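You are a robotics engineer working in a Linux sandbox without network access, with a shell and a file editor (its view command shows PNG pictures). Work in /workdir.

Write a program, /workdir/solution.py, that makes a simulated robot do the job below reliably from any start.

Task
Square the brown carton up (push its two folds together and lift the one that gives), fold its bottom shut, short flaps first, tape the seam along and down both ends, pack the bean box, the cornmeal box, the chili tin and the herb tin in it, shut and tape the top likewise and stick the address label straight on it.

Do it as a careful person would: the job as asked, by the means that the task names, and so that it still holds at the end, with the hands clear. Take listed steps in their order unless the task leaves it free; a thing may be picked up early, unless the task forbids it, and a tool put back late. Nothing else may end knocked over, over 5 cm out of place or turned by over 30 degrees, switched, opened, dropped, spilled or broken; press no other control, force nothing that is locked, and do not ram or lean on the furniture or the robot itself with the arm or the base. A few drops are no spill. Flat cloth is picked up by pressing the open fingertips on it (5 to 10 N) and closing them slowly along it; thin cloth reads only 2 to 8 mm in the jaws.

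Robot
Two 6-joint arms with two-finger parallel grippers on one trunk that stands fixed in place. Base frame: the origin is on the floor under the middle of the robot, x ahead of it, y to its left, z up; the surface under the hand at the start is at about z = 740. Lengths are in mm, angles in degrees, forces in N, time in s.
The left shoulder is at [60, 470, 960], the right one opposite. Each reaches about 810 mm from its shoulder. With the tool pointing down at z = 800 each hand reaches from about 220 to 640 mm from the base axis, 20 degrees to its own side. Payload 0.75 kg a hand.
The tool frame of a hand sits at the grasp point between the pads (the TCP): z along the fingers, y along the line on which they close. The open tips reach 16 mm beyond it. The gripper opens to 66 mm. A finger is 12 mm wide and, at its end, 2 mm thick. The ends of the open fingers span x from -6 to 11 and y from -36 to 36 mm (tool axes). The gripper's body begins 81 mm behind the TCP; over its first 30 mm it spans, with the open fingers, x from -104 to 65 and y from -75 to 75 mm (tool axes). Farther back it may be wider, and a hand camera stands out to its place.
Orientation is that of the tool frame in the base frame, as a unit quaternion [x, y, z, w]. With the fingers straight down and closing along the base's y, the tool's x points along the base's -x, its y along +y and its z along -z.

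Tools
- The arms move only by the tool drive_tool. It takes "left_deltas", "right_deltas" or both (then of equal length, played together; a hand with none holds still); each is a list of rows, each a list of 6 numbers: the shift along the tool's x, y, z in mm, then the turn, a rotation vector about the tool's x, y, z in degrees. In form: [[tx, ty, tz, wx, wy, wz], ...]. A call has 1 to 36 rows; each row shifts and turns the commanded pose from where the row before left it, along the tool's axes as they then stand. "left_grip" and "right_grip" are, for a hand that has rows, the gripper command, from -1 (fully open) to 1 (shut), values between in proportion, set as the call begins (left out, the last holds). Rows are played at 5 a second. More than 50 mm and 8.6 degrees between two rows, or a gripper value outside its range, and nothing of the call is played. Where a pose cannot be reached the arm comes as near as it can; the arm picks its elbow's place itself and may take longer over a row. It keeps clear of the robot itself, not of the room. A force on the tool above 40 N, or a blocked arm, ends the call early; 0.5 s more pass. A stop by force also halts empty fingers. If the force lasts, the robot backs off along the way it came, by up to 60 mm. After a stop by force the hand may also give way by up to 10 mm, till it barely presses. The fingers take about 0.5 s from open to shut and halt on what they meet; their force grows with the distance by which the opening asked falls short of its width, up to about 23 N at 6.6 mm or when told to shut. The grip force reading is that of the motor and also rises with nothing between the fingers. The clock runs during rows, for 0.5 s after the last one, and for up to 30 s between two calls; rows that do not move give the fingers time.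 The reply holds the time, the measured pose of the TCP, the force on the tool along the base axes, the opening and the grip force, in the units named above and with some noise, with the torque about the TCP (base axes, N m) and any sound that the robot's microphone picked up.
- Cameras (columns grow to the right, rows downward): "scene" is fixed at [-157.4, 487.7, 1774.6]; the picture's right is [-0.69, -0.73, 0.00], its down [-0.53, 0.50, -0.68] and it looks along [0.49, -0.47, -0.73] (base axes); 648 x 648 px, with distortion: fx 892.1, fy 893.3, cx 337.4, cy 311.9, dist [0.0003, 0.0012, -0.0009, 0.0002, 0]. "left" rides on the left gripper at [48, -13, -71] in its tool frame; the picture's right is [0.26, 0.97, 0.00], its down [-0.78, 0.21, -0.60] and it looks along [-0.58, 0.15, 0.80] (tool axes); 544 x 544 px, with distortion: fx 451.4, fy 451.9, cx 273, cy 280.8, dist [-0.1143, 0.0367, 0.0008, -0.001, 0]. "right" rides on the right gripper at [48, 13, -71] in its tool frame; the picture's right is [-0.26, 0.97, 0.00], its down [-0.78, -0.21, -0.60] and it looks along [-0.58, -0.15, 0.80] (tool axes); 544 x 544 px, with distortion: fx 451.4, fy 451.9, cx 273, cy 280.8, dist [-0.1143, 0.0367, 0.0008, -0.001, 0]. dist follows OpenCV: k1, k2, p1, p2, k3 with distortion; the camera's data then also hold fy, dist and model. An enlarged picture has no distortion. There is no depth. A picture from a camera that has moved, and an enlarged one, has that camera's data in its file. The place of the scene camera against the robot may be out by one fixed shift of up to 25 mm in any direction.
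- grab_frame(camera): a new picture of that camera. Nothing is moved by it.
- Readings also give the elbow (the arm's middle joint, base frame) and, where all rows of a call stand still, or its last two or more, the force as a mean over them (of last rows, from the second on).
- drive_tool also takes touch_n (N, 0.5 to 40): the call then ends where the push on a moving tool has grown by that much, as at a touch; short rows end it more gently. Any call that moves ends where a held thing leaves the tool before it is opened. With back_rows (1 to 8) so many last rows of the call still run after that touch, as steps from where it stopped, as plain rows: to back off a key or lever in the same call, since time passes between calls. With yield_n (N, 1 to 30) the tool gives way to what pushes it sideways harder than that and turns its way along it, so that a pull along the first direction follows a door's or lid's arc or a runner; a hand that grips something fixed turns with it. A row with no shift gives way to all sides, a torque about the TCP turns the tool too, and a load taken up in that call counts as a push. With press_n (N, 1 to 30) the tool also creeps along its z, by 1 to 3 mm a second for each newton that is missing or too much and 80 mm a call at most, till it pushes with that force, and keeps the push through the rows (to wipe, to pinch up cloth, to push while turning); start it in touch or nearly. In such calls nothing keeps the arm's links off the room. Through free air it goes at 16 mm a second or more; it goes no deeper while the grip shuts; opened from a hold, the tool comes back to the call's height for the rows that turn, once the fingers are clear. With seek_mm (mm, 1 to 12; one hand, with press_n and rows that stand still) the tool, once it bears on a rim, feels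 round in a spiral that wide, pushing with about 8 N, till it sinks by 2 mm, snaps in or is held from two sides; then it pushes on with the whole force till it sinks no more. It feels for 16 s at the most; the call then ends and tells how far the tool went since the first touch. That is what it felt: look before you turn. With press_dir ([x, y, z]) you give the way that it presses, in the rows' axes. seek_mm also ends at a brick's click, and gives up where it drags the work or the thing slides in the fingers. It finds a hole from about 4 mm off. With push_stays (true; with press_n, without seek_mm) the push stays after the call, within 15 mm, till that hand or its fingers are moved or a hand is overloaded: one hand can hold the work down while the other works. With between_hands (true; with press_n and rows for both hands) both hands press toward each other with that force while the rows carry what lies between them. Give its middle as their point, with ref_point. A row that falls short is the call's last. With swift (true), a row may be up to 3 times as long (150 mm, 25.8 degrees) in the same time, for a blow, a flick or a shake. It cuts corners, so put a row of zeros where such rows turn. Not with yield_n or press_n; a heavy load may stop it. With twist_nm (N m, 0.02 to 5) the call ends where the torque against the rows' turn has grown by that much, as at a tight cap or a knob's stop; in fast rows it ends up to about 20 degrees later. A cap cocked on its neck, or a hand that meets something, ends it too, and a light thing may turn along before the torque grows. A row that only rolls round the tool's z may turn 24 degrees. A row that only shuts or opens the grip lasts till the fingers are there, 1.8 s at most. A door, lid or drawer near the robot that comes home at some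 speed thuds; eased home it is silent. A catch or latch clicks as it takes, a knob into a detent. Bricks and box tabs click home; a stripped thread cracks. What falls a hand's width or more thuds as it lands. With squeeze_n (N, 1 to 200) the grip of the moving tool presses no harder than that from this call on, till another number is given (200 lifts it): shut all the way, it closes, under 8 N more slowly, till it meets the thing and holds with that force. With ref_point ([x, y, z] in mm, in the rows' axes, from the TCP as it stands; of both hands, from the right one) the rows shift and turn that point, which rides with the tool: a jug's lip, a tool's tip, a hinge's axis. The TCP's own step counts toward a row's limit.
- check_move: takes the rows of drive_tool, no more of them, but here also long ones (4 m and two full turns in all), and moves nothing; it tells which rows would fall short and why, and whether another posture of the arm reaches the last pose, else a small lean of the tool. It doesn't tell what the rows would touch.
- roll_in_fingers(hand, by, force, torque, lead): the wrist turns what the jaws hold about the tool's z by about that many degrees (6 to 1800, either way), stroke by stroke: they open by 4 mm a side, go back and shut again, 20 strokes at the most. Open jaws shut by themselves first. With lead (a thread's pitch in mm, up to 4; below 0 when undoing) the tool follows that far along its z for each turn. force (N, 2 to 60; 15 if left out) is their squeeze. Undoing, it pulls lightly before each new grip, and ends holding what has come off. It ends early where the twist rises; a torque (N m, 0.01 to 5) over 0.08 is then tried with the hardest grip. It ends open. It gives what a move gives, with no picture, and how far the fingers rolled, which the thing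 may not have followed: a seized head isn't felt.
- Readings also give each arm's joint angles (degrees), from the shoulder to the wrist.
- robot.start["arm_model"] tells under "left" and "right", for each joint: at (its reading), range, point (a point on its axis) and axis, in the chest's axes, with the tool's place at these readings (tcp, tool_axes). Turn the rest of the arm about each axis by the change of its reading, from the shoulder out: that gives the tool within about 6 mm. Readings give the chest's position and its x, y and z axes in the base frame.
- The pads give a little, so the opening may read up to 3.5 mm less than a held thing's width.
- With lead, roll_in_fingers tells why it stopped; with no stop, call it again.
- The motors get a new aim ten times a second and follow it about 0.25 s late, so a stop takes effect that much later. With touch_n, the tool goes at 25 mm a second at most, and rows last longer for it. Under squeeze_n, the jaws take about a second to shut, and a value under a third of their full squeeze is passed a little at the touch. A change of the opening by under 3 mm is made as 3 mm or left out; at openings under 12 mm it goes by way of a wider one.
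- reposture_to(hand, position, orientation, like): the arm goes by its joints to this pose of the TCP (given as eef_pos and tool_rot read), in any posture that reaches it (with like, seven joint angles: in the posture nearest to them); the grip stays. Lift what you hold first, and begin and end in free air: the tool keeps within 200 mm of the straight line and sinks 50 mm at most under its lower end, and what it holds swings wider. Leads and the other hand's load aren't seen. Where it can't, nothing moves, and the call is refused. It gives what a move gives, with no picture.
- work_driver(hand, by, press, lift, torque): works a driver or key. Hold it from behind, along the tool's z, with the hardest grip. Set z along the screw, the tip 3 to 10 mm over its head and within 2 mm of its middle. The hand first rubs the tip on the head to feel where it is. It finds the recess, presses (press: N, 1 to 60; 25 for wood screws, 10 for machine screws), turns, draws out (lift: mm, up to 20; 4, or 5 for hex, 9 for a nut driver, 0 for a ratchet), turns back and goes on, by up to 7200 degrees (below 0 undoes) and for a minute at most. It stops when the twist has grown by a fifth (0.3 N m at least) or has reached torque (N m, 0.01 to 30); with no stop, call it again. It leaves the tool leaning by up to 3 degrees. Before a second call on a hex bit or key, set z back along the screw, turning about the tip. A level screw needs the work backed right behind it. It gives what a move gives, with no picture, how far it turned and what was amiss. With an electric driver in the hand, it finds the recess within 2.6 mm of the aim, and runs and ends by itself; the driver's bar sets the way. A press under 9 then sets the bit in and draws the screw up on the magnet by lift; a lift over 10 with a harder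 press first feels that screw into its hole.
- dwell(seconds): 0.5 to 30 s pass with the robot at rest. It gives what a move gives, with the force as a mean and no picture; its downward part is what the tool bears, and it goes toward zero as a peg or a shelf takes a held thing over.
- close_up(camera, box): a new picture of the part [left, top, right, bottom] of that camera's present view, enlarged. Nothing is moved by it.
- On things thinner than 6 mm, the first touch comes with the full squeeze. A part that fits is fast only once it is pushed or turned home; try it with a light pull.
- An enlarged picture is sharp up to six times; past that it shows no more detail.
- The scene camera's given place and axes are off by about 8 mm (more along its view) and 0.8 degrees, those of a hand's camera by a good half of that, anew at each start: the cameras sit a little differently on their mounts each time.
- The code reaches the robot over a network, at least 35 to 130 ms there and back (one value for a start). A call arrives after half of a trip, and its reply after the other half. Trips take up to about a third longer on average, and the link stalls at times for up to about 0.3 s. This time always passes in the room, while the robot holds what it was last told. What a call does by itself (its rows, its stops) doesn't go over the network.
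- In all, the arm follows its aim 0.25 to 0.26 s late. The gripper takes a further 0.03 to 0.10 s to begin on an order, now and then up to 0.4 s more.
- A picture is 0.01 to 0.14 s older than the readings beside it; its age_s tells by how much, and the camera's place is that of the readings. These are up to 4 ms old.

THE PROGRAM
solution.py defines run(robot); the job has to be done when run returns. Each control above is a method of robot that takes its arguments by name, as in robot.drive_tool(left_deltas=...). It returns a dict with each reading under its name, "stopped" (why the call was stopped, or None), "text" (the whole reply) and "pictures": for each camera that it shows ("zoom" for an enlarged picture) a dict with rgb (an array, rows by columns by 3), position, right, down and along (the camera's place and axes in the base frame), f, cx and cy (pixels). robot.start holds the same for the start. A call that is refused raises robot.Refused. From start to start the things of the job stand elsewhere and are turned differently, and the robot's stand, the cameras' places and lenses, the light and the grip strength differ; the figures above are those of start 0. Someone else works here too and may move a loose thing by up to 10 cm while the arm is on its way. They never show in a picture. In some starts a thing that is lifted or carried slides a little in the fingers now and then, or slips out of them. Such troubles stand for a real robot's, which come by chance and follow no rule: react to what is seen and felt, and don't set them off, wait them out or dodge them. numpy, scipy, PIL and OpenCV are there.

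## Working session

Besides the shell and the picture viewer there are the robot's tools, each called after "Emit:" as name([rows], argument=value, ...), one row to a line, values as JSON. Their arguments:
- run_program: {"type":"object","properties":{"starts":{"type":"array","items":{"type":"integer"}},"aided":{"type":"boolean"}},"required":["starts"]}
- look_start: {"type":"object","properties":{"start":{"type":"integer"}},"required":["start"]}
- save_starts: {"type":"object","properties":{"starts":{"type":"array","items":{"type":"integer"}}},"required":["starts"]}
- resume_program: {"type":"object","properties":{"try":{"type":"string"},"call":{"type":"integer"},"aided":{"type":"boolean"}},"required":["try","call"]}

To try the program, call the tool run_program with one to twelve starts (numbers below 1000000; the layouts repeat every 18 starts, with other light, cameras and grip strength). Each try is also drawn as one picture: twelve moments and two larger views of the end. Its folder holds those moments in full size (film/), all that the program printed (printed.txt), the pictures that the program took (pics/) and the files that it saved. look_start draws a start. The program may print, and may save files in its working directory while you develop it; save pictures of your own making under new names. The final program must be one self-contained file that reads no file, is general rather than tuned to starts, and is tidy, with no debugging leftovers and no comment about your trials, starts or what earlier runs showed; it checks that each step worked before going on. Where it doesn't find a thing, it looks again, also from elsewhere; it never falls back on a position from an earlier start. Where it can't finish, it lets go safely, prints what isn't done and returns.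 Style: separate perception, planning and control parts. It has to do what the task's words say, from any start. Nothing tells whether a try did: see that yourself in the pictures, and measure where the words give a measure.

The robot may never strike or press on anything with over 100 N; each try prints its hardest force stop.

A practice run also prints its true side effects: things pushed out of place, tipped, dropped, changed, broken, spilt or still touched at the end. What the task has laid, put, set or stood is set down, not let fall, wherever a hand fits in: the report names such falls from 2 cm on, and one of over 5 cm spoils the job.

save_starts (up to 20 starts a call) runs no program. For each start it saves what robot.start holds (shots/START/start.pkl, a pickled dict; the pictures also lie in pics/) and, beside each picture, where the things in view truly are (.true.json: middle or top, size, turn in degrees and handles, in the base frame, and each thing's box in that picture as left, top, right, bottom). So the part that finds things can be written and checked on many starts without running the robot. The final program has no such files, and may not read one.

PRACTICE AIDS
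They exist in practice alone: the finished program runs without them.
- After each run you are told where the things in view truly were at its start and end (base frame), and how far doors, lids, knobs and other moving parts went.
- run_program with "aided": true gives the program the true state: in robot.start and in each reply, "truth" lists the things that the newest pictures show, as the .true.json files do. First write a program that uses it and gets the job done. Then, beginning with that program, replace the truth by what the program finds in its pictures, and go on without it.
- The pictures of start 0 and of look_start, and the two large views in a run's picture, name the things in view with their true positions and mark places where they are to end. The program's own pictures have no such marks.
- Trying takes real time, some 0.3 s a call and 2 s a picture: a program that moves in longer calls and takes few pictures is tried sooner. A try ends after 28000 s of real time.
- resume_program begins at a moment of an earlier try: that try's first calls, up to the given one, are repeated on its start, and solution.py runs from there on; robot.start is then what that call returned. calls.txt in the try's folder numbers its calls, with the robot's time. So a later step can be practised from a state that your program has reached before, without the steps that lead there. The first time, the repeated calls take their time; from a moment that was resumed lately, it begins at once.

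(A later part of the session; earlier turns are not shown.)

```bash
cd /workdir; cat dev/rep.py; ./py dev/rep.py 109_start60 512 530 right; grep -n "" runs/109_start60/log.txt | sed -n '/before 13tape/,$p' | cut -c1-220 | head -70
```

```text
"""rep.py run first last: readings of calls"""
import sys,pickle,glob,numpy as np
np.set_printoptions(precision=1,suppress=True,linewidth=200)
def replies(run):
    f=open(sorted(glob.glob(f'/workdir/runs/{run}*/replies.pkl'),key=len)[0],'rb'); out={}
    while True:
        try: n,r=pickle.load(f); out[n]=r
        except EOFError: return out
if __name__=='__main__':
    R=replies(sys.argv[1]); hs=sys.argv[4:] or ['left','right']
    for n in range(int(sys.argv[2]),int(sys.argv[3])+1):
        r=R.get(n)
        if r and 'left_eef_pos' in r: print(n,r['time'],*[f"{h[0]} {np.round(r[h+'_eef_pos']).astype(int)} F{np.round(r[h+'_ft_force']).astype(int)} op {r[h+'_opening']} g {r[h+'_grip_force']}" for h in hs],r.get('heard') or '',(r.get('stopped') or '')[:80])
513 1011.0 r [ 309 -564  838] F[1 0 2] op 48.0 g 0.0  
514 1011.9 r [ 309 -567  839] F[ 0  0 -2] op 48.0 g 0.1  
515 1012.9 r [ 312 -563  841] F[0 0 0] op 48.0 g 0.0  
516 1013.8 r [ 309 -565  839] F[ 2 -2  0] op 48.0 g 0.0  
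517 1016.0 r [ 354 -567  760] F[-2  1  2] op 48.0 g 0.0  
518 1019.1 r [ 355 -567  760] F[-2  1  3] op 22.0 g 6.5  
519 1020.5 r [ 356 -567  760] F[-3  1  4] op 21.8 g 32.5  
520 1023.1 r [ 360 -567  847] F[ 0 -1  0] op 0.0 g 25.6  stopped in row 9 (right hand): the held thing left the tool; the commanded pose 
522 1025.3 r [ 359 -566  846] F[0 1 0] op 0.0 g 25.1  
523 1026.7 r [ 359 -566  846] F[-1 -1 -1] op 65.9 g 0.1  
524 1027.5 r [ 360 -567  847] F[-2  1  0] op 65.9 g 0.1  
525 1032.6 r [ 325 -588 1098] F[ 0  0 -3] op 65.9 g 0.1  
527 1037.7 r [ 406 -638 1098] F[-3  1 -2] op 65.9 g 0.0  
530 1042.9 r [ 408 -639 1099] F[-3  1  0] op 65.9 g 0.1  
85:== CK 510 before 13tape t=1003.6
86:   find red [ 537.6 -595.2  740. ] 0.3 score 1.49
87:  STOP 520 stopped in row 9 (right hand): the held thing left the tool; the commanded pose is now the measured one
88:  RETRY 520 stopped in row 9 (right hand): the held thing left the tool; the commanded pose is now the measured one ['tape:2125', 'take_gun:1993', 'move:1398', 'play:1419']
89:   carton [423.0, -85.0, 792.0] -6.0 90 in [416.0, -162.0, 748.0] kb=90 kt=85 kw=90 fb=90 ft=85 lb=90 lt=89 lw=90 rb=90 rt=89 rw=90
90:   est [ 416.1 -164.3  842.8] yaw -6.1 corner 90.1 [90.5 92.3 89.4 91.4]
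91:   find red [ 559.7 -608.2  740. ] 8.7 score 1.67
92:   find red [ 560.5 -611.4  740. ] 8.2 score 1.79
93:  RETRY 528 the tape gun is not in the hand ['recover:1726', 'free_hands:1719', 'check_hold:1635']
94:   carton [423.0, -85.0, 792.0] -6.0 90 in [416.0, -162.0, 748.0] kb=90 kt=53 kw=90 fb=90 ft=53 lb=90 lt=87 lw=90 rb=90 rt=87 rw=90
95:   est [ 416.1 -164.3  842.8] yaw -6.1 corner 90.1 [90.5 92.3 89.4 91.4]
96:   fit [ 415.7 -164.4   -6.1   90.4   89.7   55.7   89.7   54.1] +- [ 0.4  0.3  0.2  0.4 11.5  2.1 11.8  0.6] 0.84
97:   fit [ 415.7 -164.4   -6.1   90.5   89.2   56.3   89.9   54.2] +- [ 0.4  0.3  0.2  0.4 11.8  2.5 11.8  0.6] 0.88
98:   fit [ 416.3 -165.    -6.4   90.7   88.5   89.4   87.8   88.8] +- [ 0.5  0.4  0.3  0.6 11.5  2.6 12.   3.4] 0.86
99:   fit [ 416.6 -165.7   -6.1   90.1   90.5   92.1   90.2   91.4] +- [ 0.5  0.4  0.4  0.6 11.9  3.2 11.6  3.7] 0.87
100:   find red [ 558.9 -609.8  740. ] 8.4 score 1.7
101:  at -40 slant 24 rock -14 tcp [-184   32   -6] roller [127 -25 -43] tilt 6 yaw 1 e [ 0  2 -9] Mz -1.15 F [ 7  0 -6] 24.4 snap [ 416 -163]
102:  at -12 slant 25 rock -16 tcp [-185   33   -5] roller [126 -22  -9] tilt 6 yaw 1 e [ 1  3 -8] Mz -1.32 F [ 8  0 -8] 25.4 [ 416 -163]
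103:  roll F  -44(-1) -40 -36 -32 -28(-1) -24 -20 -16 -12(-1) -8 -4 0 4(9) 8 12
104:  at 89 slant 29 rock -1 tcp [-187   33   -7] roller [78  2 14] tilt 0 yaw -1 e [-3  6  0] Mz -0.24 F [ 1  1 10] 21.8 [ 416 -163]
105:  at 53 slant 29 rock -2 tcp [-188   33   -7] roller [47 -6 14] tilt 2 yaw -1 e [-2  2 -3] Mz -0.17 F [ 4  0 10] 21.8 [ 416 -163]
106:  at -49 slant 29 rock -1 tcp [-187   33   -7] roller [-55  -4  14] tilt 1 yaw -1 e [-3  3 -3] Mz -0.22 F [ 3  1 10] 21.8 [ 416 -163]
107:  roll T  89R(-2) 89 89 83R 77(2) 71 65 59R 53(3) 47 41R 35 29(4) 23R 17 11 5R(4) -1 -7 -13R -19(5) -25 -31R -37 -43(4) -49 -55R -61 -67(3) -73R -79 -85 -91R(3) -97 -103 -109
108:  at -20 slant 31 rock 11 tcp [-191   32  -10] roller [-125    5  -32] tilt -2 yaw 0 e [-1  0 -4] Mz 1.04 F [ -6   2 -10] 22.9 [ 416 -163]
109:  at -18 slant 29 rock 12 tcp [-191   32  -10] roller [-127   -2  -27] tilt -2 yaw -2 e [0 1 1] Mz 0.52 F [-8  0  1] 23.2 [ 416 -163]
110:  roll N  -26R(-3) -20 -14 -9 -5R(-0) -3 -8 -13R -18(-0) -23 -28 -33R -38(-1) -43R
111:   fit [ 416.3 -165.2   -6.2   90.5   91.3   93.8   90.3   94.7] +- [ 0.4  0.4  0.3  0.6 11.9  4.8 11.4  7.4] 0.84
112:   fit [-0.5 -0.1 -0.4] +- [0.5 0.4 1.1] 0.92
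113:   fit [-1.  -0.1  0.8] +- [0.4 0.5 0.7] 0.87
114:   fit [ 0.4  0.5 -0.4] +- [0.5 0.8 0.8] 0.93
115:   fit [0.1 0.2 0. ] +- [0.6 0.7 1.2] 0.89
116:   fit [-0.7 -0.3  1.3] +- [0.7 2.1 1.4] 0.69
117:   fit [-0.5 -0.2  0. ] +- [0.6 0.4 0.8] 0.8
118:   fit [0.  1.  0.6] +- [0.8 0.7 0.9] 0.85
119:  contrasts -0 -0 -1 -2 1 8 21 37 50 60 68 0 nan 74 66 60 57 58 66 72 77 nan nan nan 14 8 7 9 14 26 43 56 64 68 69 0 nan nan nan nan nan nan nan 37 50 63 71 0 -0 0 2 -1 -1 3 43 37 34 | bare {'T': 1, 'F': 3, 'N': 0}
120:   find red [ 537.6 -603.2  740. ] -3.3 score 1.1
121:  STOP 692 stopped in row 8 (right hand): the held thing left the tool; the commanded pose is now the measured one
122:  RETRY 692 stopped in row 8 (right hand): the held thing left the tool; the commanded pose is now the measured one ['tape:2125', 'take_gun:1993', 'move:1398', 'play:1419']
123:   carton [424.0, -86.0, 792.0] -6.0 90 in [416.0, -163.0, 748.0] kb=90 kt=90 kw=90 fb=90 ft=90 lb=90 lt=92 lw=90 rb=90 rt=92 rw=90
124:   est [ 416.3 -165.2  842.8] yaw -6.2 corner 90.5 [91.3 93.8 90.3 94.7]
125:   find red [ 528.7 -626.   740. ] -6.3 score 1.81
126:   find red [ 528.7 -626.   740. ] -6.3 score 1.84
127:  RETRY 699 the tape gun is not in the hand ['recover:1726', 'free_hands:1719', 'check_hold:1635']
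128:   carton [424.0, -86.0, 792.0] -6.0 90 in [416.0, -163.0, 748.0] kb=90 kt=90 kw=90 fb=90 ft=90 lb=90 lt=92 lw=90 rb=90 rt=92 rw=90
129:   est [ 416.3 -165.2  842.8] yaw -6.2 corner 90.5 [91.3 93.8 90.3 94.7]
130:   fit [ 416.2 -165.2   -6.1   90.5   91.6   92.7   89.9   94.1] +- [ 0.4  0.3  0.3  0.5 11.9 11.5 11.4  6.4] 0.92
131:   fit [ 416.1 -165.2   -6.1   90.5   91.8   88.6   89.7   93.3] +- [ 0.4  0.3  0.3  0.5 11.9  4.8 11.4  3.9] 0.88
132:   fit [-0.2  0.2 -0.2] +- [0.5 0.4 1.1] 0.88
133:   fit [-0.8  0.   0.7] +- [0.4 0.5 0.7] 0.83
134:   fit [-0.5 -0.6 -0.9] +- [0.5 0.7 0.8] 0.9
135:   fit [ 0.1  0.  -0. ] +- [0.5 0.7 1.1] 0.93
136:   fit [0.  0.6 0.9] +- [0.7 1.5 1.1] 0.83
137:   fit [ 0.5 -0.9 -0. ] +- [0.6 0.4 0.8] 0.83
138:   fit [0.4 0.5 0.5] +- [0.8 0.7 0.9] 0.85
139:  contrasts -0 -2 -2 -3 1 8 22 37 51 62 69 0 78 73 66 60 57 58 65 73 77 nan nan nan nan 43 36 28 21 14 8 6 5 12 27 -0 nan nan nan nan nan nan nan nan 71 75 72 0 0 -0 4 0 1 4 42 37 33 | bare {'T': 1, 'F': 3, 'N': 0}
140:   find red [ 530.3 -622.   740. ] -6.4 score 1.22
141:  at -40 slant 31 rock -13 tcp [-184   33   -6] roller [123  -3 -42] tilt -0 yaw 0 e [ 0  3 -8] Mz -1.15 F [ 6  0 -8] 24.2 snap, snap [ 416 -163]
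142:  at -12 slant 31 rock -14 tcp [-183   32   -6] roller [126  -3 -11] tilt -0 yaw 1 e [ 1  3 -9] Mz -1.16 F [ 7 -1 -7] 24.2 [ 416 -163]
143:  roll F R -44(-2) -40 -36R -32 -28(-1) -24 -20 -16R -12(-0) -8 -4 0R 4(7) 8 12
144:  at 89 slant 30 rock -0 tcp [-185   33   -6] roller [72  9 13] tilt -1 yaw -1 e [-5 10 -1] Mz -0.08 F [-1  1 11] 21.8 [ 416 -163]
145:  at 53 slant 30 rock -1 tcp [-184   34   -7] roller [39 -3 14] tilt 0 yaw -3 e [-3  3 -4] Mz -0.14 F [ 5  0 11] 21.8 [ 416 -163]
146:  at -49 slant 30 rock 0 tcp [-185   33   -7] roller [-66  -1  14] tilt 0 yaw -3 e [-4  3 -5] Mz -0.12 F [ 4  0 10] 21.8 [ 416 -163]
147:  roll T  89R(-0) 89 89R 83 77(3) 71 65R 59 53(4) 47R 41 35 29R(4) 23 17 11R 5(5) -1 -7R -13 -19(5) -25R -31 -37 -43R(5) -49 -55 -61R -67(5) -73 -79 -85R -91(4) -97 -103 -109
148:   fit [ 416.4 -165.8   -6.    90.5   91.9   84.7   89.1   94.6] +- [ 0.4  0.3  0.2  0.5 12.   3.1 11.5  7.2] 0.86
149:   fit [-0.9  0.1 -0.2] +- [0.6 0.4 1.1] 0.95
150:   fit [-0.9  0.7  0.3] +- [0.6 0.6 0.9] 0.87
151:   fit [ 0.   0.4 -0.1] +- [0.7 1.6 1.2] 0.83
152:   fit [-0.  -0.7 -0.5] +- [0.6 0.4 0.9] 0.81
153:   fit [0.4 0.9 0.5] +- [0.8 0.7 1. ] 0.8
154:  contrasts 1 -2 -2 -4 1 8 21 37 51 61 68 74 75 68 60 55 58 65 72 76 nan nan nan nan 4 5 13 10 7 9 42 39 34 | bare {'T': 0, 'F': 2, 'N': 0}
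```

```bash
cd /workdir; cat parts/60_control.py parts/65_skills.py
```

```text
# ======================================================================================================================
# Control
# ======================================================================================================================

Push = namedtuple("Push", "pose force point")
Load = namedtuple("Load", "name grasp balls weight centre")


class Stopped(Trouble):
    """The robot ended a move early."""


class Arm:
    """One arm: its calibration, where it is meant to be, and the command that gets its soft joints there."""

    GIVE = vec(0.77, 0.29, 0.29, 0.85, 0.45, 1.0)
    SAG = vec(0, 0.135, 0.16, 0.85, 0.55, 1.0)
    FRICTION = vec(0.2, 0.43, 0.44, 0.22, 0.1, 0.3)

    def __init__(self, hand):
        self.hand = hand
        self.nominal, self.chain = Chain(hand), Chain(hand)
        self.offsets, self.mount = np.zeros(6), Pose()
        self.q = self.command = self.load = None
        self.opening = FULL_OPENING
        self.strain, self.lead, self.trim = np.zeros((3, 6))
        self.adrift = True

    @property
    def aim(self):
        return self.chain.pose(self.q)

    def tool_balls(self, opening=None):
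        balls = gripper_balls(self.hand, self.opening if opening is None else opening)
        return balls if self.load is None else np.r_[balls, self.load.balls]

    def waypoint(self, goal, before):
        """Joint angles and the strain beyond them for a Pose, a Push or a posture."""
        if isinstance(goal, np.ndarray):
            return np.r_[goal, np.zeros(6)]
        q = self.chain.solve(goal.pose if isinstance(goal, Push) else goal, np.sign(before[4]))
        if slack(q) < -3:
            raise Trouble(f"a pose is out of the {self.hand} arm's reach")
        strain = self.GIVE * self.chain.torques(q, goal.force, goal.point) if isinstance(goal, Push) else np.zeros(6)
        return np.r_[q, strain]

    def between(self, first, last, straight, count):
        """Waypoints after the first up to the last, along a straight line of the tool or of the joints."""
        shares = np.arange(1, count + 1) / count
        points = first + shares[:, None] * (last - first)
        if straight:
            start, end = self.chain.pose(first[:6]), self.chain.pose(last[:6])
            points[:, :6] = [self.waypoint(start.blend(end, share), first)[:6] for share in shares]
        return points

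    def setting(self, q):
        """The joint command that holds a true posture against the weight of the arm and of its load."""
        sag = self.SAG * self.chain.own_weight(q)
        if self.load is not None:
            sag += self.GIVE * self.chain.torques(q, -self.load.weight * Z, self.chain.pose(q) @ self.load.centre)
        return q - self.offsets - sag + self.trim

    def order(self, point):
        """Takes a waypoint on as the aim; gives the pose to command, with a lead against the joints' friction."""
        self.lead = np.clip(self.lead + 4 * (point[:6] - self.q), np.minimum(self.lead, -self.FRICTION), np.maximum(self.lead, self.FRICTION))
        self.q, self.strain = point[:6], point[6:]
        return self.nominal.pose(self.setting(self.q) + self.strain + self.lead)

    def row_to(self, command):
        step = self.command.inv() @ command
        self.command = command
        return np.r_[step.p, rotvec(step.R)].tolist()


class Hands:
    """Moves both arms in calibrated coordinates and keeps the newest readings."""

    ROWS, ROW_SHIFT, ROW_TURN = 36, 48.0, 8.3

    def __init__(self, robot):
        self.robot, self.reply = robot, robot.start
        self.arms = {hand: Arm(hand) for hand in HANDS}
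        self.sounds = ""
        for hand in HANDS:
            self.adopt(hand)

    def joints_read(self, hand):
        return np.delete(vec(*self.reply[hand + "_joint angles"]), 2)

    def joints(self, hand):
        return self.joints_read(hand) + self.arms[hand].offsets

    def pose(self, hand):
        return self.arms[hand].chain.pose(self.joints(hand))

    def force(self, hand):
        return vec(*self.reply[hand + "_ft_force"])

    def moment(self, hand):
        return vec(*self.reply[hand + "_moment"])

    def opening(self, hand):
        return self.reply[hand + "_opening"]

    def heard(self, sound):
        return sound in str(self.reply.get("heard"))

    def call(self, tool, **arguments):
        try:
            self.reply = getattr(self.robot, tool)(**arguments)
        except self.robot.Refused as refusal:
            raise Trouble(f"{tool} was refused: {refusal}") from refusal
        self.sounds += str(self.reply.get("heard") or "") + " "
        return self.reply

    def adopt(self, hand):
        """Goes on from where the arm is read to be, when its command is not known."""
        arm = self.arms[hand]
        arm.q, arm.command, arm.adrift = self.joints(hand), arm.nominal.pose(self.joints_read(hand)), True
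        arm.strain, arm.lead, arm.trim = np.zeros((3, 6))

    def anchor(self, hand, q=None):
        """Goes by the joints to a posture in free air, which also makes the command known again."""
        arm = self.arms[hand]
        q = arm.q if q is None else q
        setting = arm.setting(q)
        command = arm.nominal.pose(setting)
        self.call("reposture_to", hand=hand, position=command.p.tolist(), like=np.insert(setting, 2, 0).tolist(),
                  orientation=Rotation.from_matrix(command.R).as_quat().tolist())
        arm.q, arm.command, arm.adrift = q, command, False
        arm.strain, arm.lead = np.zeros((2, 6))

    def move(self, goals, step=30.0, turn=6.0, hold=0, opening=None, **options):
        """Takes each named hand through its goals, both in step: straight to a Pose or Push, by joints to a posture.

        A row goes no farther than step and turn; hold adds still rows; opening gives hands a new opening at the start.
        """
        goals = {hand: way if isinstance(way, list) else [way] for hand, way in goals.items()}
        tracks = {hand: [np.r_[self.arms[hand].q, self.arms[hand].strain]] for hand in goals}
        for leg in range(max(map(len, goals.values()))):
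            legs, count = {}, 1
            for hand, way in goals.items():
                arm, goal, first = self.arms[hand], way[min(leg, len(way) - 1)], tracks[hand][-1]
                legs[hand] = first, arm.waypoint(goal, first), not isinstance(goal, np.ndarray)
                probe = np.r_[[first], arm.between(*legs[hand], 4)]
                poses = [arm.chain.pose(point[:6] + point[6:]) for point in probe]
                shift, angle = 4 * np.max([a.gap(b) for a, b in zip(poses, poses[1:])], 0)
                swing = 4 * np.abs(np.diff(probe[:, :6], axis=0)).max()
                count = max(count, int(np.ceil(max(shift / step, angle / turn, swing / 12) - 0.01)))
            for hand in goals:
                tracks[hand] += list(self.arms[hand].between(*legs[hand], count))
        for hand, track in tracks.items():
            if np.abs(np.diff(np.array(track)[:, :6], axis=0)).max() > 60:
                raise Trouble(f"the {hand} wrist would have to turn over on the way")
        self.play({hand: track[1:] + track[-1:] * hold for hand, track in tracks.items()}, opening or {}, options)

    def play(self, tracks, opening, options):
        rows = {hand: [] for hand in tracks}
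        for points in zip(*tracks.values()):
            orders = {hand: self.arms[hand].order(point) for hand, point in zip(tracks, points)}
            sizes = [vec(*self.arms[hand].command.gap(order)) / (self.ROW_SHIFT, self.ROW_TURN)
                     for hand, order in orders.items()]
            for parts in range(int(np.max(sizes)) + 1, 0, -1):
                for hand, order in orders.items():
                    rows[hand].append(self.arms[hand].row_to(self.arms[hand].command.blend(order, 1 / parts)))
        for hand, width in opening.items():
            self.arms[hand].opening = width
            options[hand + "_grip"] = 1 - 2 * width / FULL_OPENING
        for start in range(0, len(next(iter(rows.values()))), self.ROWS):
            reply = self.call("drive_tool", **{hand + "_deltas": rows[hand][start:start + self.ROWS] for hand in rows},
                              **options)
            why = reply["stopped"] or next((key for key in reply if "out of reach" in key), None)
            if why:
                for hand in HANDS if reply["stopped"] else tracks:
                    self.adopt(hand)
                raise Stopped(why)
        if "press_n" in options:
            for hand in tracks:
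                self.adopt(hand)

    def grip(self, hand, width, **options):
        """Opens or shuts a hand where it is; gives the opening reached."""
        arm = self.arms[hand]
        self.play({hand: [np.r_[arm.q, arm.strain]] * 4}, {hand: width}, options)
        return self.opening(hand)

    def withdraw(self, hand, shift):
        """Shifts a hand from where it is read to be."""
        self.move({hand: self.pose(hand).moved(shift)})

    def settle(self, *hands):
        """Takes out what the joints fall short by in free air; half of it counts as friction and half as a lasting error."""
        for _ in range(4):
            if all(self.pose(hand).gap(self.arms[hand].aim)[0] < 1.3 for hand in hands):
                return
            for hand in hands:
                arm = self.arms[hand]
                lack = arm.q - self.joints(hand)
                lack[np.abs(lack) < 0.08] = 0
                lead = np.sign(lack) * np.maximum(arm.lead * np.sign(lack), 0.6 * arm.FRICTION)
                arm.lead = np.clip(np.where(lack, lead, arm.lead) + 0.4 * lack, -1, 1)
                arm.trim = np.clip(arm.trim + 0.4 * lack, -0.6, 0.6)
            self.move({hand: self.arms[hand].q for hand in hands}, hold=1)
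# ======================================================================================================================
# Skills: perception, planning and control joined
# ======================================================================================================================

PARKED = vec(-10, -20, 120, 0, 60, 0)
OVERVIEWS = {"left": [(27, 8, 84, -20, 104, -48), (33, 16, 75, 14, 110, 20), (28, 42, 31, 26, 106, 81),
                      (46, 40, 36, 25, 109, 69), (42, 41, 37, 25, 86, 86)],
             "right": [(-37, 15, 73, 2, 113, -23), (-6, 16, 75, -3, 114, -22), (18, 21, 68, 8, 115, 5),
                       (56, 35, 45, -24, 110, -85)]}
# Postures that differ in every joint while the camera stays on the table.
CALIBRATION_POSTURES = {
    "left": [(-6, 32, 86, 66, 98, 57), (45, 45, 30, 27, 69, 43), (21, 38, 63, 47, 76, 130), (31, -26, 157, 131, 28, 24),
             (28, 40, 31, 4, 116, -94), (93, 36, 74, -66, 94, -107), (74, 50, 55, -91, 48, -119),
             (91, -2, 123, -70, 53, -147), (78, 62, 38, -75, 84, -18), (54, 24, 105, 165, 15, -103)],
    "right": [(27, 47, 65, 67, 76, 55), (39, 46, 30, 28, 103, 19), (75, 54, 48, -52, 101, 59), (76, 7, 148, -91, 80, 23),
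              (66, 58, 43, -76, 107, -62), (74, 15, 128, -100, 54, -158), (87, 48, 47, -57, 79, -160),
              (-30, 10, 127, 66, 63, -116), (-17, 19, 125, 79, 72, -83), (17, -25, 136, 86, 20, 47)]}
# Where each kind of thing is sought: the middle of a square and half its side.
SEARCH = {**dict.fromkeys(GOODS, (level(450, 100, TABLE), 330)), "label": (level(500, 120, TABLE), 220),
          "tape gun": (level(540, -580, TABLE), 240), "flat carton": (level(400, -160, TABLE), 250)}


class Worker:
    """Moves about the scene, looks at it and carries small things."""

    def __init__(self, robot):
        self.hands, self.scene = Hands(robot), Scene()
        self.arms = self.hands.arms
        self.casts = dict.fromkeys(HANDS, np.zeros(2))

    def space(self, hand, without=(), opening=None):
        return Space(self.arms[hand], self.scene.blocks(without), self.arms[OTHER[hand]], opening)

    def spaces(self, without=(), more=()):
        """The room of each arm while the other one is out of its way."""
        return {hand: Space(self.arms[hand], [*self.scene.blocks(without), *more], opening=GRASP_OPENING) for hand in HANDS}

    def travel(self, hand, goal, opening=None, without=()):
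        """Goes round all that is in the way to a tool pose or a posture."""
        arm = self.arms[hand]
        q = arm.chain.solve(goal) if isinstance(goal, Pose) else goal
        if slack(q) < -1:
            raise Trouble(f"a pose is out of the {hand} arm's reach")
        if arm.adrift:
            self.hands.anchor(hand)
        way, arm.trim = self.space(hand, without, opening).route(q), np.zeros(6)
        self.hands.move({hand: way}, step=40, turn=7.5, opening=None if opening is None else {hand: opening})
        if self.hands.pose(hand).gap(arm.aim)[0] > 25:
            self.hands.anchor(hand)

    def park(self, *hands):
        for hand in hands:
            if np.abs(self.arms[hand].q - PARKED).max() > 5:
                self.travel(hand, PARKED)

    def back_off(self, hand):
        """Draws a hand out of whatever it is at, the way that leaves it most room."""
        arm, pose = self.arms[hand], self.hands.pose(hand)
        space = self.space(hand, [arm.load.name] if arm.load else [])
        if space.clearances(self.hands.joints(hand))[0] < Space.MARGIN:
            ways = [[pose.ahead(-back * share).moved(Z * rise * share) for share in (0.3, 0.6, 1)]
                    for back, rise in ((70, 0), (50, 60), (0, 110))]
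            postures = [[arm.chain.solve(step, np.sign(arm.q[4])) for step in way] for way in ways]
            rooms = [space.clearances(way).sum() if min(map(slack, way)) > -3 else -np.inf for way in postures]
            self.hands.move({hand: ways[np.argmax(rooms)]}, step=12)

    def snap(self, hand):
        picture = self.hands.robot.grab_frame(camera=hand)["pictures"][hand]
        view = View(picture, hand, self.hands.joints_read(hand), self.hands.opening(hand))
        view.cast = self.casts[hand]
        view.place(self.hands.pose(hand), self.arms[hand].mount)
        other = self.arms[OTHER[hand]]
        centres, radii = other.chain.balls(self.hands.joints(other.hand), other.tool_balls())
        view.hide(centres[0], radii)
        return view

    def look(self, hand, target, azimuth, tilt, distance):
        """A view of a point from about one direction, in the handiest posture that has room."""
        arm, space, options = self.arms[hand], self.space(hand, opening=FULL_OPENING), []
        for cost, pose in gazes(hand, target, azimuth, tilt, distance):
            q = arm.chain.solve(pose)
            if slack(q) > 4:
                options.append((cost + norm((q - arm.q) * (1, 1, 1, 0.5, 0.5, 0.4)) / 4, q))
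        for _, q in sorted(options, key=lambda option: option[0]):
            if space.clearances(q)[0] > Space.MARGIN:
                self.travel(hand, q, FULL_OPENING)
                return self.snap(hand)
        raise Trouble(f"the {hand} hand has no room to look from")

    def tour(self, postures):
        """Views from each hand's postures, one hand after the other; those that come too near the carton are left out."""
        views, carton = [], self.scene.carton
        for hand in HANDS:
            self.park(OTHER[hand])
            for q in postures[hand]:
                if carton is None or Space(self.arms[hand], carton.blocks(), opening=FULL_OPENING).clearances(q)[0] > 30:
                    self.travel(hand, vec(*q), FULL_OPENING)
                    views.append(self.snap(hand))
        return views

    def survey(self):
        """Calibrates arms and cameras on the marks of the scene, and finds all the things."""
        views = self.tour({hand: OVERVIEWS[hand] + CALIBRATION_POSTURES[hand] for hand in HANDS})
        self.park("right")
        errors, marks = calibrate(views)
        tops = marks[np.abs(marks[:, 2] - TABLE - GOODS_HEIGHT - 1) < 9, 2]
        rise = Z * (np.median(tops) - TABLE - GOODS_HEIGHT if len(tops) > 10 else 0)
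        for hand, arm in self.arms.items():
            arm.q, arm.chain.shoulder = arm.q - arm.offsets + errors[hand][0], arm.nominal.shoulder - rise
            arm.offsets, arm.mount = errors[hand]
            own = [view for view in views if view.hand == hand]
            self.casts[hand] = np.median([np.median(view.chroma()[view.open > 0], 0) for view in own], 0)
            for view in own:
                view.cast = self.casts[hand]
                view.place(arm.chain.pose(view.joints + arm.offsets), arm.mount)
        for name, kind in KINDS.items():
            self.scene.spots[name] = find(views, kind, *SEARCH[name]) or self.seek(name)
        self.scene.fixed, self.scene.bare = [find_leaflet(marks - rise)], bare_places(views, self.scene.spots["flat carton"])

    def seek(self, name):
        """Looks the table over for a thing."""
        for postures in (OVERVIEWS, CALIBRATION_POSTURES):
            spot = find_strayed(self.tour(postures), name, *SEARCH[name])
            if spot is not None:
                return spot
        raise Trouble(f"the {name} is not to be seen")

    def relocate(self, hand, name):
        """Finds a thing again that is not where it was last seen; a second view shows what the fingers hid in the first."""
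        spot, views = self.scene.spots[name], []
        middle = np.mean([points.mean(0) for _, _, points in KINDS[name].marks], 0)
        for azimuth in (-45, -110):
            views.append(self.look(hand, (spot or self.scene.spots[name]) @ middle, azimuth * SIDE[hand], 12, 400))
            spot = find_strayed(views, name, self.scene.spots[name], 200)
        self.scene.spots[name] = spot or self.seek(name)

    def verify(self, view, name):
        """Corrects a thing's spot from a near view; raises Trouble where it has been moved."""
        spot = find([view], KINDS[name], self.scene.spots[name], 15, 12)
        if spot is None:
            self.relocate(view.hand, name)
            raise Trouble(f"the {name} was not where it had been")
        self.scene.spots[name] = spot
        return spot

    def reach_round(self, hand, pose):
        """Takes the open fingers round a thing; where one lands on it, tries again a little to that side. Gives the pose."""
        hands = self.hands
        for _ in range(4):
            hands.move({hand: pose}, step=12)
            lever = -hands.moment(hand) @ pose.x
            if abs(lever) < 0.2 or (pose.p - hands.pose(hand).p) @ pose.z < 4:
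                return pose
            hands.move({hand: pose.ahead(-35)})
            pose = pose.moved(4.5 * np.sign(lever) * pose.y)
            hands.move({hand: pose.ahead(-35)})
        raise Trouble("the fingers do not get round it")

    def grasp(self, hand, load, *forces):
        """Shuts a hand on a thing with one force after the other. It counts as held even if that is cut short."""
        try:
            for force in forces:
                self.hands.grip(hand, 0, squeeze_n=force)
        finally:
            self.arms[hand].load, self.arms[hand].opening = load, WIDTHS[load.name]

    def pick(self, hand, name, grasp, skew=BASE):
        """Lifts a box or tin off the table; grasp is the tool's pose in its frame once it is held."""
        body = blocks_of(GOODS[name], grasp.inv())[0]
        self.travel(hand, hover(self.scene.spots[name] @ skew @ grasp), FULL_OPENING)
        pose = self.verify(self.snap(hand), name) @ skew @ grasp
        self.hands.move({hand: pose.ahead(-40)}, opening={hand: GRASP_OPENING if skew is BASE else FULL_OPENING})
        self.hands.settle(hand)
        pose = self.reach_round(hand, pose)
        self.grasp(hand, Load(name, grasp, body.balls(), 1.2, body.pose.p), 12)
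        self.hands.move({hand: [pose.moved(Z * 15), pose.moved(Z * 70)]}, step=15)
        self.check_hold(hand)

    def check_hold(self, hand):
        """Where a hand has lost its load, finds that again and raises Trouble."""
        arm = self.arms[hand]
        name, held = arm.load.name, self.hands.pose(hand) @ arm.load.grasp.inv()
        if not -8 < self.hands.opening(hand) - WIDTHS[name] < 6:
            arm.load, self.scene.spots[name] = None, level(*held.p[:2], TABLE, held.yaw)
            self.hands.grip(hand, FULL_OPENING)
            self.relocate(hand, name)
            raise Trouble(f"the {name} is not in the hand")

    def set_down(self, hand, place):
        name, pose = self.arms[hand].load.name, place @ self.arms[hand].load.grasp
        self.travel(hand, pose.moved(Z * 70), without=[name])
        self.check_hold(hand)
        self.hands.move({hand: pose.moved(Z * 12)}, step=20)
        self.hands.move({hand: pose}, step=5)
        self.arms[hand].load, self.scene.spots[name] = None, place
        self.hands.grip(hand, GRASP_OPENING)
        self.hands.move({hand: [pose.ahead(-40), hover(pose)]})

    def shift(self, name, places):
        """Takes a box or tin to one of the places; False if no hand can."""
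        plan = plan_shift(self.spaces([name]), name, self.scene.spots[name], places)
        if plan is None:
            return False
        hand, skew, grasp, place = plan
        self.park(OTHER[hand])
        self.pick(hand, name, grasp, skew)
        self.set_down(hand, place)
        return True

    def bring(self, name, space, grasps, room):
        """Takes a box or tin out of a room to where the arm of a space can get it, if need be by way of another place."""
        def places(arm_space, choice, blocks):
            return (place for place in free_places(self.scene, name, blocks) if best_grasp(arm_space, place, choice)[0] > 9)

        if self.shift(name, places(space, grasps, room)):
            return True
        left, plumb = self.spaces([name])["left"], goods_grasps(name, [0])
        flat = blocks_of(FLAT, self.scene.spots["flat carton"]) if "flat carton" in self.scene.spots else []
        return (best_grasp(left, self.scene.spots[name], plumb)[0] <= 6
                and self.shift(name, places(left, plumb, [Box(block.pose, -block.half - 25, block.half + 25) for block in flat]))
                and self.shift(name, places(space, grasps, room)))
```

```bash
cd /workdir; grep -n "" runs/109_start64/log.txt | sed -n '/before 06tape/,$p' | grep -v "  fit" | cut -c1-230 | head -70; ./py dev/rep.py 109_start64 255 285 right
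```

```text
27:== CK 164 before 06tape t=380.9
28:   find red [ 532.  -583.2  740. ] 5.8 score 1.46
29:  at -40 slant 33 rock -16 tcp [-188   30   -7] roller [124   4 -48] tilt -3 yaw -1 e [-2  3 -6] Mz -0.82 F [ 8  0 -6] 25.1 [ 376 -165]
30:  at -12 slant 34 rock -15 tcp [-190   30   -8] roller [123   4 -18] tilt -3 yaw -1 e [-1  5 -8] Mz -0.81 F [ 6  0 -8] 25.1 [ 376 -165]
31:  roll F  -44(2) -40R -36 -32 -28R(3) -24 -20 -16 -12(3) -8R -4 0 4(5) 8R 12
32:  at 89 slant 32 rock -6 tcp [-190   30   -7] roller [84 15 14] tilt -2 yaw 3 e [-9 14  2] Mz -0.14 F [-1  1 12] 22.3 [ 376 -165]
33:  at 53 slant 31 rock -6 tcp [-191   30   -8] roller [57  0 14] tilt -0 yaw 1 e [-3  3 -1] Mz -0.43 F [ 2  1 11] 22.0 [ 376 -165]
34:  at -49 slant 32 rock -6 tcp [-190   30   -8] roller [-47   1  14] tilt -1 yaw 2 e [-3  3 -3] Mz -0.38 F [ 3  0 11] 22.3 [ 377 -163]
35:  roll T  89R(-4) 89 89 83 77(-1) 71 65R 59 53(1) 47R 41 35 29R(2) 23 17 11R 5(3) -1 -7R -13 -19(2) -25R -31 -37 -43R(3) -49 -55 -61R -67(2) -73 -79R -85 -91(3) -97R
36:  at -20 slant 29 rock 15 tcp [-196   30  -10] roller [-131   -1  -42] tilt -3 yaw -6 e [ 4 -1 -3] Mz 0.75 F [-4  1 -8] 23.9 snap, [ 376 -167]
37:  at -18 slant 27 rock 18 tcp [-196   32  -11] roller [-133   -5  -32] tilt -2 yaw -8 e [ 6 -1  1] Mz 0.51 F [-4  2  0] 25.1 [ 376 -167]
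38:  roll N  -26R(0) -20 -14 -9 -5R(6) -3 -8 -13 -18(6) -23R -28 -33 -38(6) -43
39:  STOP 268 stopped in row 6 (right hand): the force on the tool passed its limit at 40 N (the readings are from after the stop); the commanded pose is now the measured one
40:  RETRY 268 stopped in row 6 (right hand): the force on the tool passed its limit at 40 N (the readings are from after the stop); the commanded pose is now the measured one ['tape:2134', 'put_gun_back:2003', 'move:1398', 'play:
41:   carton [385.0, -85.0, 866.0] 173.0 90 in [376.0, -161.0, 911.0] kb=90 kt=2 kw=92 fb=90 ft=2 lb=90 lt=-0 lw=88 rb=90 rt=0 rw=88
42:   est [ 369.5 -165.3  916.5] yaw -6.9 corner 88.0 [89.9 88.6 88.4 90.3]
43:  STOP 274 stopped in row 2 (right hand): the force on the tool passed its limit at 43 N (the readings are from after the stop); the commanded pose is now the measured one
44:  RETRY 274 stopped in row 2 (right hand): the force on the tool passed its limit at 43 N (the readings are from after the stop); the commanded pose is now the measured one ['recover:1726', 'free_hands:1723', 'put_gun_back:2004
45:   carton [385.0, -85.0, 866.0] 173.0 90 in [376.0, -161.0, 911.0] kb=90 kt=2 kw=92 fb=90 ft=2 lb=90 lt=-0 lw=88 rb=90 rt=0 rw=88
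46:   est [ 369.5 -165.3  916.5] yaw -6.9 corner 88.0 [89.9 88.6 88.4 90.3]
47:  STOP 279 stopped in row 2 (right hand): the force on the tool passed its limit at 42 N (the readings are from after the stop); the commanded pose is now the measured one
48:  RETRY 279 stopped in row 2 (right hand): the force on the tool passed its limit at 42 N (the readings are from after the stop); the commanded pose is now the measured one ['recover:1726', 'free_hands:1723', 'put_gun_back:2004
49:   carton [385.0, -85.0, 866.0] 173.0 90 in [376.0, -161.0, 911.0] kb=90 kt=2 kw=92 fb=90 ft=2 lb=90 lt=-0 lw=88 rb=90 rt=0 rw=88
50:   est [ 369.5 -165.3  916.5] yaw -6.9 corner 88.0 [89.9 88.6 88.4 90.3]
57:  contrasts 25 22 23 23 25 30 41 52 59 64 64 66 57 55 56 -0 40 41 1 68 62 | bare {'T': 0, 'F': 0, 'N': 1}
58:   find red [ 543.2 -586.4  740. ] 18.5 score 0.63
59:  at -32 slant 42 rock -2 tcp [-208   31   -2] roller [-24  47  17] tilt -12 yaw 3 e [ 0  2 13] Mz -0.23 F [ 1  1 18] 22.3 snap [ 376 -161]
60:  at -68 slant 43 rock -7 tcp [-207   31   -3] roller [-50  48  16] tilt -11 yaw 7 e [ 3 -1  2] Mz -0.60 F [ 4  1 12] 23.2 [ 376 -161]
61:  roll T  -32(-20) -32 -32 -38 -44(-6) -50 -56 -62 -68(-2) -74
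67:  contrasts 25 22 23 22 25 31 41 52 59 63 64 66 57 56 56 -0 42 43 -0 67 62 | bare {'T': 0, 'F': 0, 'N': 1}
68:   find red [ 549.6 -584.8  740. ] 4.8 score 1.32
69:  at -32 slant 36 rock 0 tcp [-195   31   -4] roller [-36  28  16] tilt -7 yaw 1 e [-2  4  8] Mz -0.18 F [ 2  3 14] 21.7 , snap [ 375 -164]
70:  at -68 slant 34 rock -2 tcp [-195   29   -5] roller [-64  16  15] tilt -3 yaw 1 e [1 1 0] Mz -0.44 F [ 3  3 13] 22.3 [ 375 -164]
71:  roll T  -32(-10) -32 -32 -38 -44(-5) -50 -56 -62 -68(0) -74
77:  contrasts 24 21 22 21 24 31 41 52 59 63 63 65 57 56 55 -0 39 38 0 68 61 | bare {'T': 0, 'F': 0, 'N': 1}
78:   find red [ 540.  -584.8  740. ] 4.8 score 1.45
79:  STOP 399 stopped in row 12 (right hand): the held thing left the tool; the commanded pose is now the measured one
80:  RETRY 399 stopped in row 12 (right hand): the held thing left the tool; the commanded pose is now the measured one ['tape:2125', 'take_gun:1993', 'move:1398', 'play:1419']
81:   carton [384.0, -88.0, 866.0] 173.0 90 in [375.0, -164.0, 911.0] kb=90 kt=2 kw=92 fb=90 ft=-0 lb=90 lt=-0 lw=88 rb=90 rt=0 rw=88
82:   est [ 369.4 -165.   916.5] yaw -7.0 corner 87.8 [90.1 80.2 54.6 88.5]
83:   find red [ 516.9 -687.3  740. ] -3.7 score 0.46
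84:   find red [ 521.7 -677.7  740. ] 0.6 score 0.5
85:   find red [ 488.  -575.2  740. ] 30.2 score 0.73
86:  RETRY 427 the tape gun is not in the hand ['recover:1726', 'free_hands:1719', 'check_hold:1635']
87:   carton [384.0, -88.0, 866.0] 173.0 90 in [375.0, -164.0, 911.0] kb=90 kt=2 kw=92 fb=90 ft=-0 lb=90 lt=-0 lw=88 rb=90 rt=0 rw=88
88:   est [ 369.4 -165.   916.5] yaw -7.0 corner 87.8 [90.1 80.2 54.6 88.5]
95:  contrasts 25 23 22 23 25 37 48 57 61 64 66 66 57 55 55 -1 38 37 1 67 63 | bare {'T': 0, 'F': 0, 'N': 1}
96:   find red [ 493.6 -578.4  740. ] 28.9 score 0.83
97:  at -32 slant 39 rock 23 tcp [-209   40    0] roller [-116   55    4] tilt -9 yaw -11 e [-11   9   1] Mz -0.27 F [-4  1  9] 22.3 [ 375 -163]
98:  at -68 slant 40 rock 15 tcp [-208   41    0] roller [-116   48  -17] tilt -9 yaw -7 e [  0   1 -12] Mz -0.77 F [2 2 5] 24.8 [ 375 -163]
99:  roll T  -32(-2) -32 -32 -38 -44(1) -50 -56 -62 -68(12) -74
105:  contrasts 22 19 20 21 23 29 40 51 58 62 65 66 58 56 55 -0 40 38 0 68 63 | bare {'T': 0, 'F': 0, 'N': 1}
106:   find red [ 544.8 -582.4  740. ] 5.7 score 0.84
107:  at -32 slant 33 rock 18 tcp [-198   44   -6] roller [-103   21   -9] tilt -2 yaw -8 e [ -4   4 -13] Mz -0.47 F [0 2 5] 22.9 [ 375 -164]
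108:  at -68 slant 31 rock 10 tcp [-198   42   -7] roller [-109    6  -27] tilt 0 yaw -5 e [  4  -3 -14] Mz -1.06 F [5 2 4] 25.1 [ 375 -163]
109:  roll T  -32(12) -32 -32R -38 -44(13) -50 -56 -62 -68R(13) -74 -80 -86 -92R(13) -98 -104 -110R
110:  at -20 slant 36 rock 28 tcp [-204   42  -11] roller [-157   38  -89] tilt -12 yaw -3 e [ 2  0 -7] Mz 1.13 F [ -5   3 -12] 21.7 snap [ 375 -167]
111:  roll N  -26(2) -20 -14 -9 -5(12)
117:  contrasts 22 19 20 22 24 30 40 50 58 62 64 66 57 56 56 0 40 42 -1 65 62 | bare {'T': 0, 'F': 0, 'N': 1}
118:   find red [ 539.2 -589.6  740. ] 2.5 score 0.84
119:  at -32 slant 36 rock 23 tcp [-193   46   -3] roller [-116   38    4] tilt -5 yaw -12 e [ -3   3 -11] Mz -0.39 F [-2  0  5] 22.3 [ 374 -161]
120:  at -68 slant 35 rock 12 tcp [-192   45   -3] roller [-116   26  -25] tilt -3 yaw -5 e [  2  -2 -17] Mz -0.79 F [5 2 2] 25.4 [ 374 -162]
121:  roll T  -32(12) -32 -32 -38 -44(13) -50 -56 -62 -68(16) -74
122:  STOP 583 stopped in row 19 (right hand): the held thing left the tool; the commanded pose is now the measured one
123:  RETRY 583 stopped in row 19 (right hand): the held thing left the tool; the commanded pose is now the measured one ['tape:2134', 'put_gun_back:2002', 'travel:1495', 'move:1398', 'play:1419']
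124:   carton [383.0, -86.0, 866.0] 173.0 90 in [374.0, -162.0, 911.0] kb=90 kt=1 kw=92 fb=90 ft=1 lb=90 lt=-0 lw=88 rb=90 rt=0 rw=88
125:   est [ 368.1 -161.6  916.5] yaw -6.7 corner 87.7 [90.3 79.6 63.9 88.4]
126:TROUBLE tape stopped in row 19 (right hand): the held thing left the tool; the commanded pose is now the measured one ['attempt:54', 'tape:2134', 'put_gun_back:2002', 'travel:1495', 'move:1398', 'play:1419']
127:   carton [383.0, -86.0, 866.0] 173.0 90 in [374.0, -162.0, 911.0] kb=90 kt=1 kw=92 fb=90 ft=1 lb=90 lt=-0 lw=88 rb=90 rt=0 rw=88
128:   est [ 368.1 -161.6  916.5] yaw -6.7 corner 87.7 [90.3 79.6 63.9 88.4]
256 487.7 r [ 104 -116  998] F[-4  0  0] op 25.1 g 22.7 rip 
257 488.5 r [ 104 -116  993] F[-5  0  0] op 25.1 g 23.3  
258 489.2 r [ 104 -116  988] F[-5  2 -1] op 25.1 g 23.2  
259 490.0 r [ 104 -116  984] F[-5  0  0] op 25.1 g 23.0  
260 490.8 r [ 104 -116  980] F[-5  1  0] op 25.1 g 22.4  
261 492.3 r [  88 -118  976] F[ 2 -2 -2] op 25.1 g 23.2  
262 495.1 r [  77 -116 1116] F[ 0  1 -8] op 25.1 g 23.5 snap 
263 497.7 r [  77 -115 1117] F[ 0  1 -6] op 25.1 g 23.4  
264 501.2 r [ 145 -220 1177] F[ 0  0 -6] op 20.1 g 19.0  
265 502.3 r [ 165 -209 1194] F[-1 -1 -7] op 20.1 g 18.6  
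266 504.7 r [ 235 -137 1231] F[-2 -2 -7] op 19.8 g 18.1  
267 509.3 r [ 347 -575  870] F[ 1  0 -1] op 20.1 g 18.9  
268 511.2 r [ 345 -576  803] F[2 0 0] op 20.1 g 0.2  stopped in row 6 (right hand): the force on the tool passed its limit at 40 N (t
270 512.1 r [ 345 -576  803] F[-1  1 -1] op 20.1 g 0.1  
271 513.6 r [ 348 -577  874] F[ 0  0 -3] op 20.1 g 0.1  
272 515.4 r [ 350 -578  801] F[-12   5  29] op 19.5 g 0.0  
273 516.4 r [ 350 -578  801] F[-7  6 37] op 19.8 g 0.1  
274 517.4 r [ 351 -578  802] F[-1  1  5] op 20.1 g 0.1  stopped in row 2 (right hand): the force on the tool passed its limit at 43 N (t
276 518.2 r [ 352 -579  802] F[-2  1 -2] op 20.1 g 0.1  
277 520.0 r [ 348 -577  874] F[ 0  1 -3] op 20.1 g 0.1  
278 521.8 r [ 348 -579  801] F[-13   6  30] op 19.5 g 0.0  
279 522.9 r [ 350 -580  802] F[-1  2  3] op 19.8 g 0.0  stopped in row 2 (right hand): the force on the tool passed its limit at 42 N (t
281 523.7 r [ 351 -580  802] F[ 0  0 -1] op 20.1 g 0.1  
282 525.5 r [ 349 -577  873] F[-1  0 -3] op 20.1 g 0.1  
283 527.4 r [ 342 -576  790] F[0 0 2] op 20.1 g 0.0  
284 528.3 r [ 340 -575  787] F[1 1 1] op 20.1 g 0.0  
285 529.3 r [ 338 -576  787] F[ 2  0 -2] op 20.1 g 0.1  
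```

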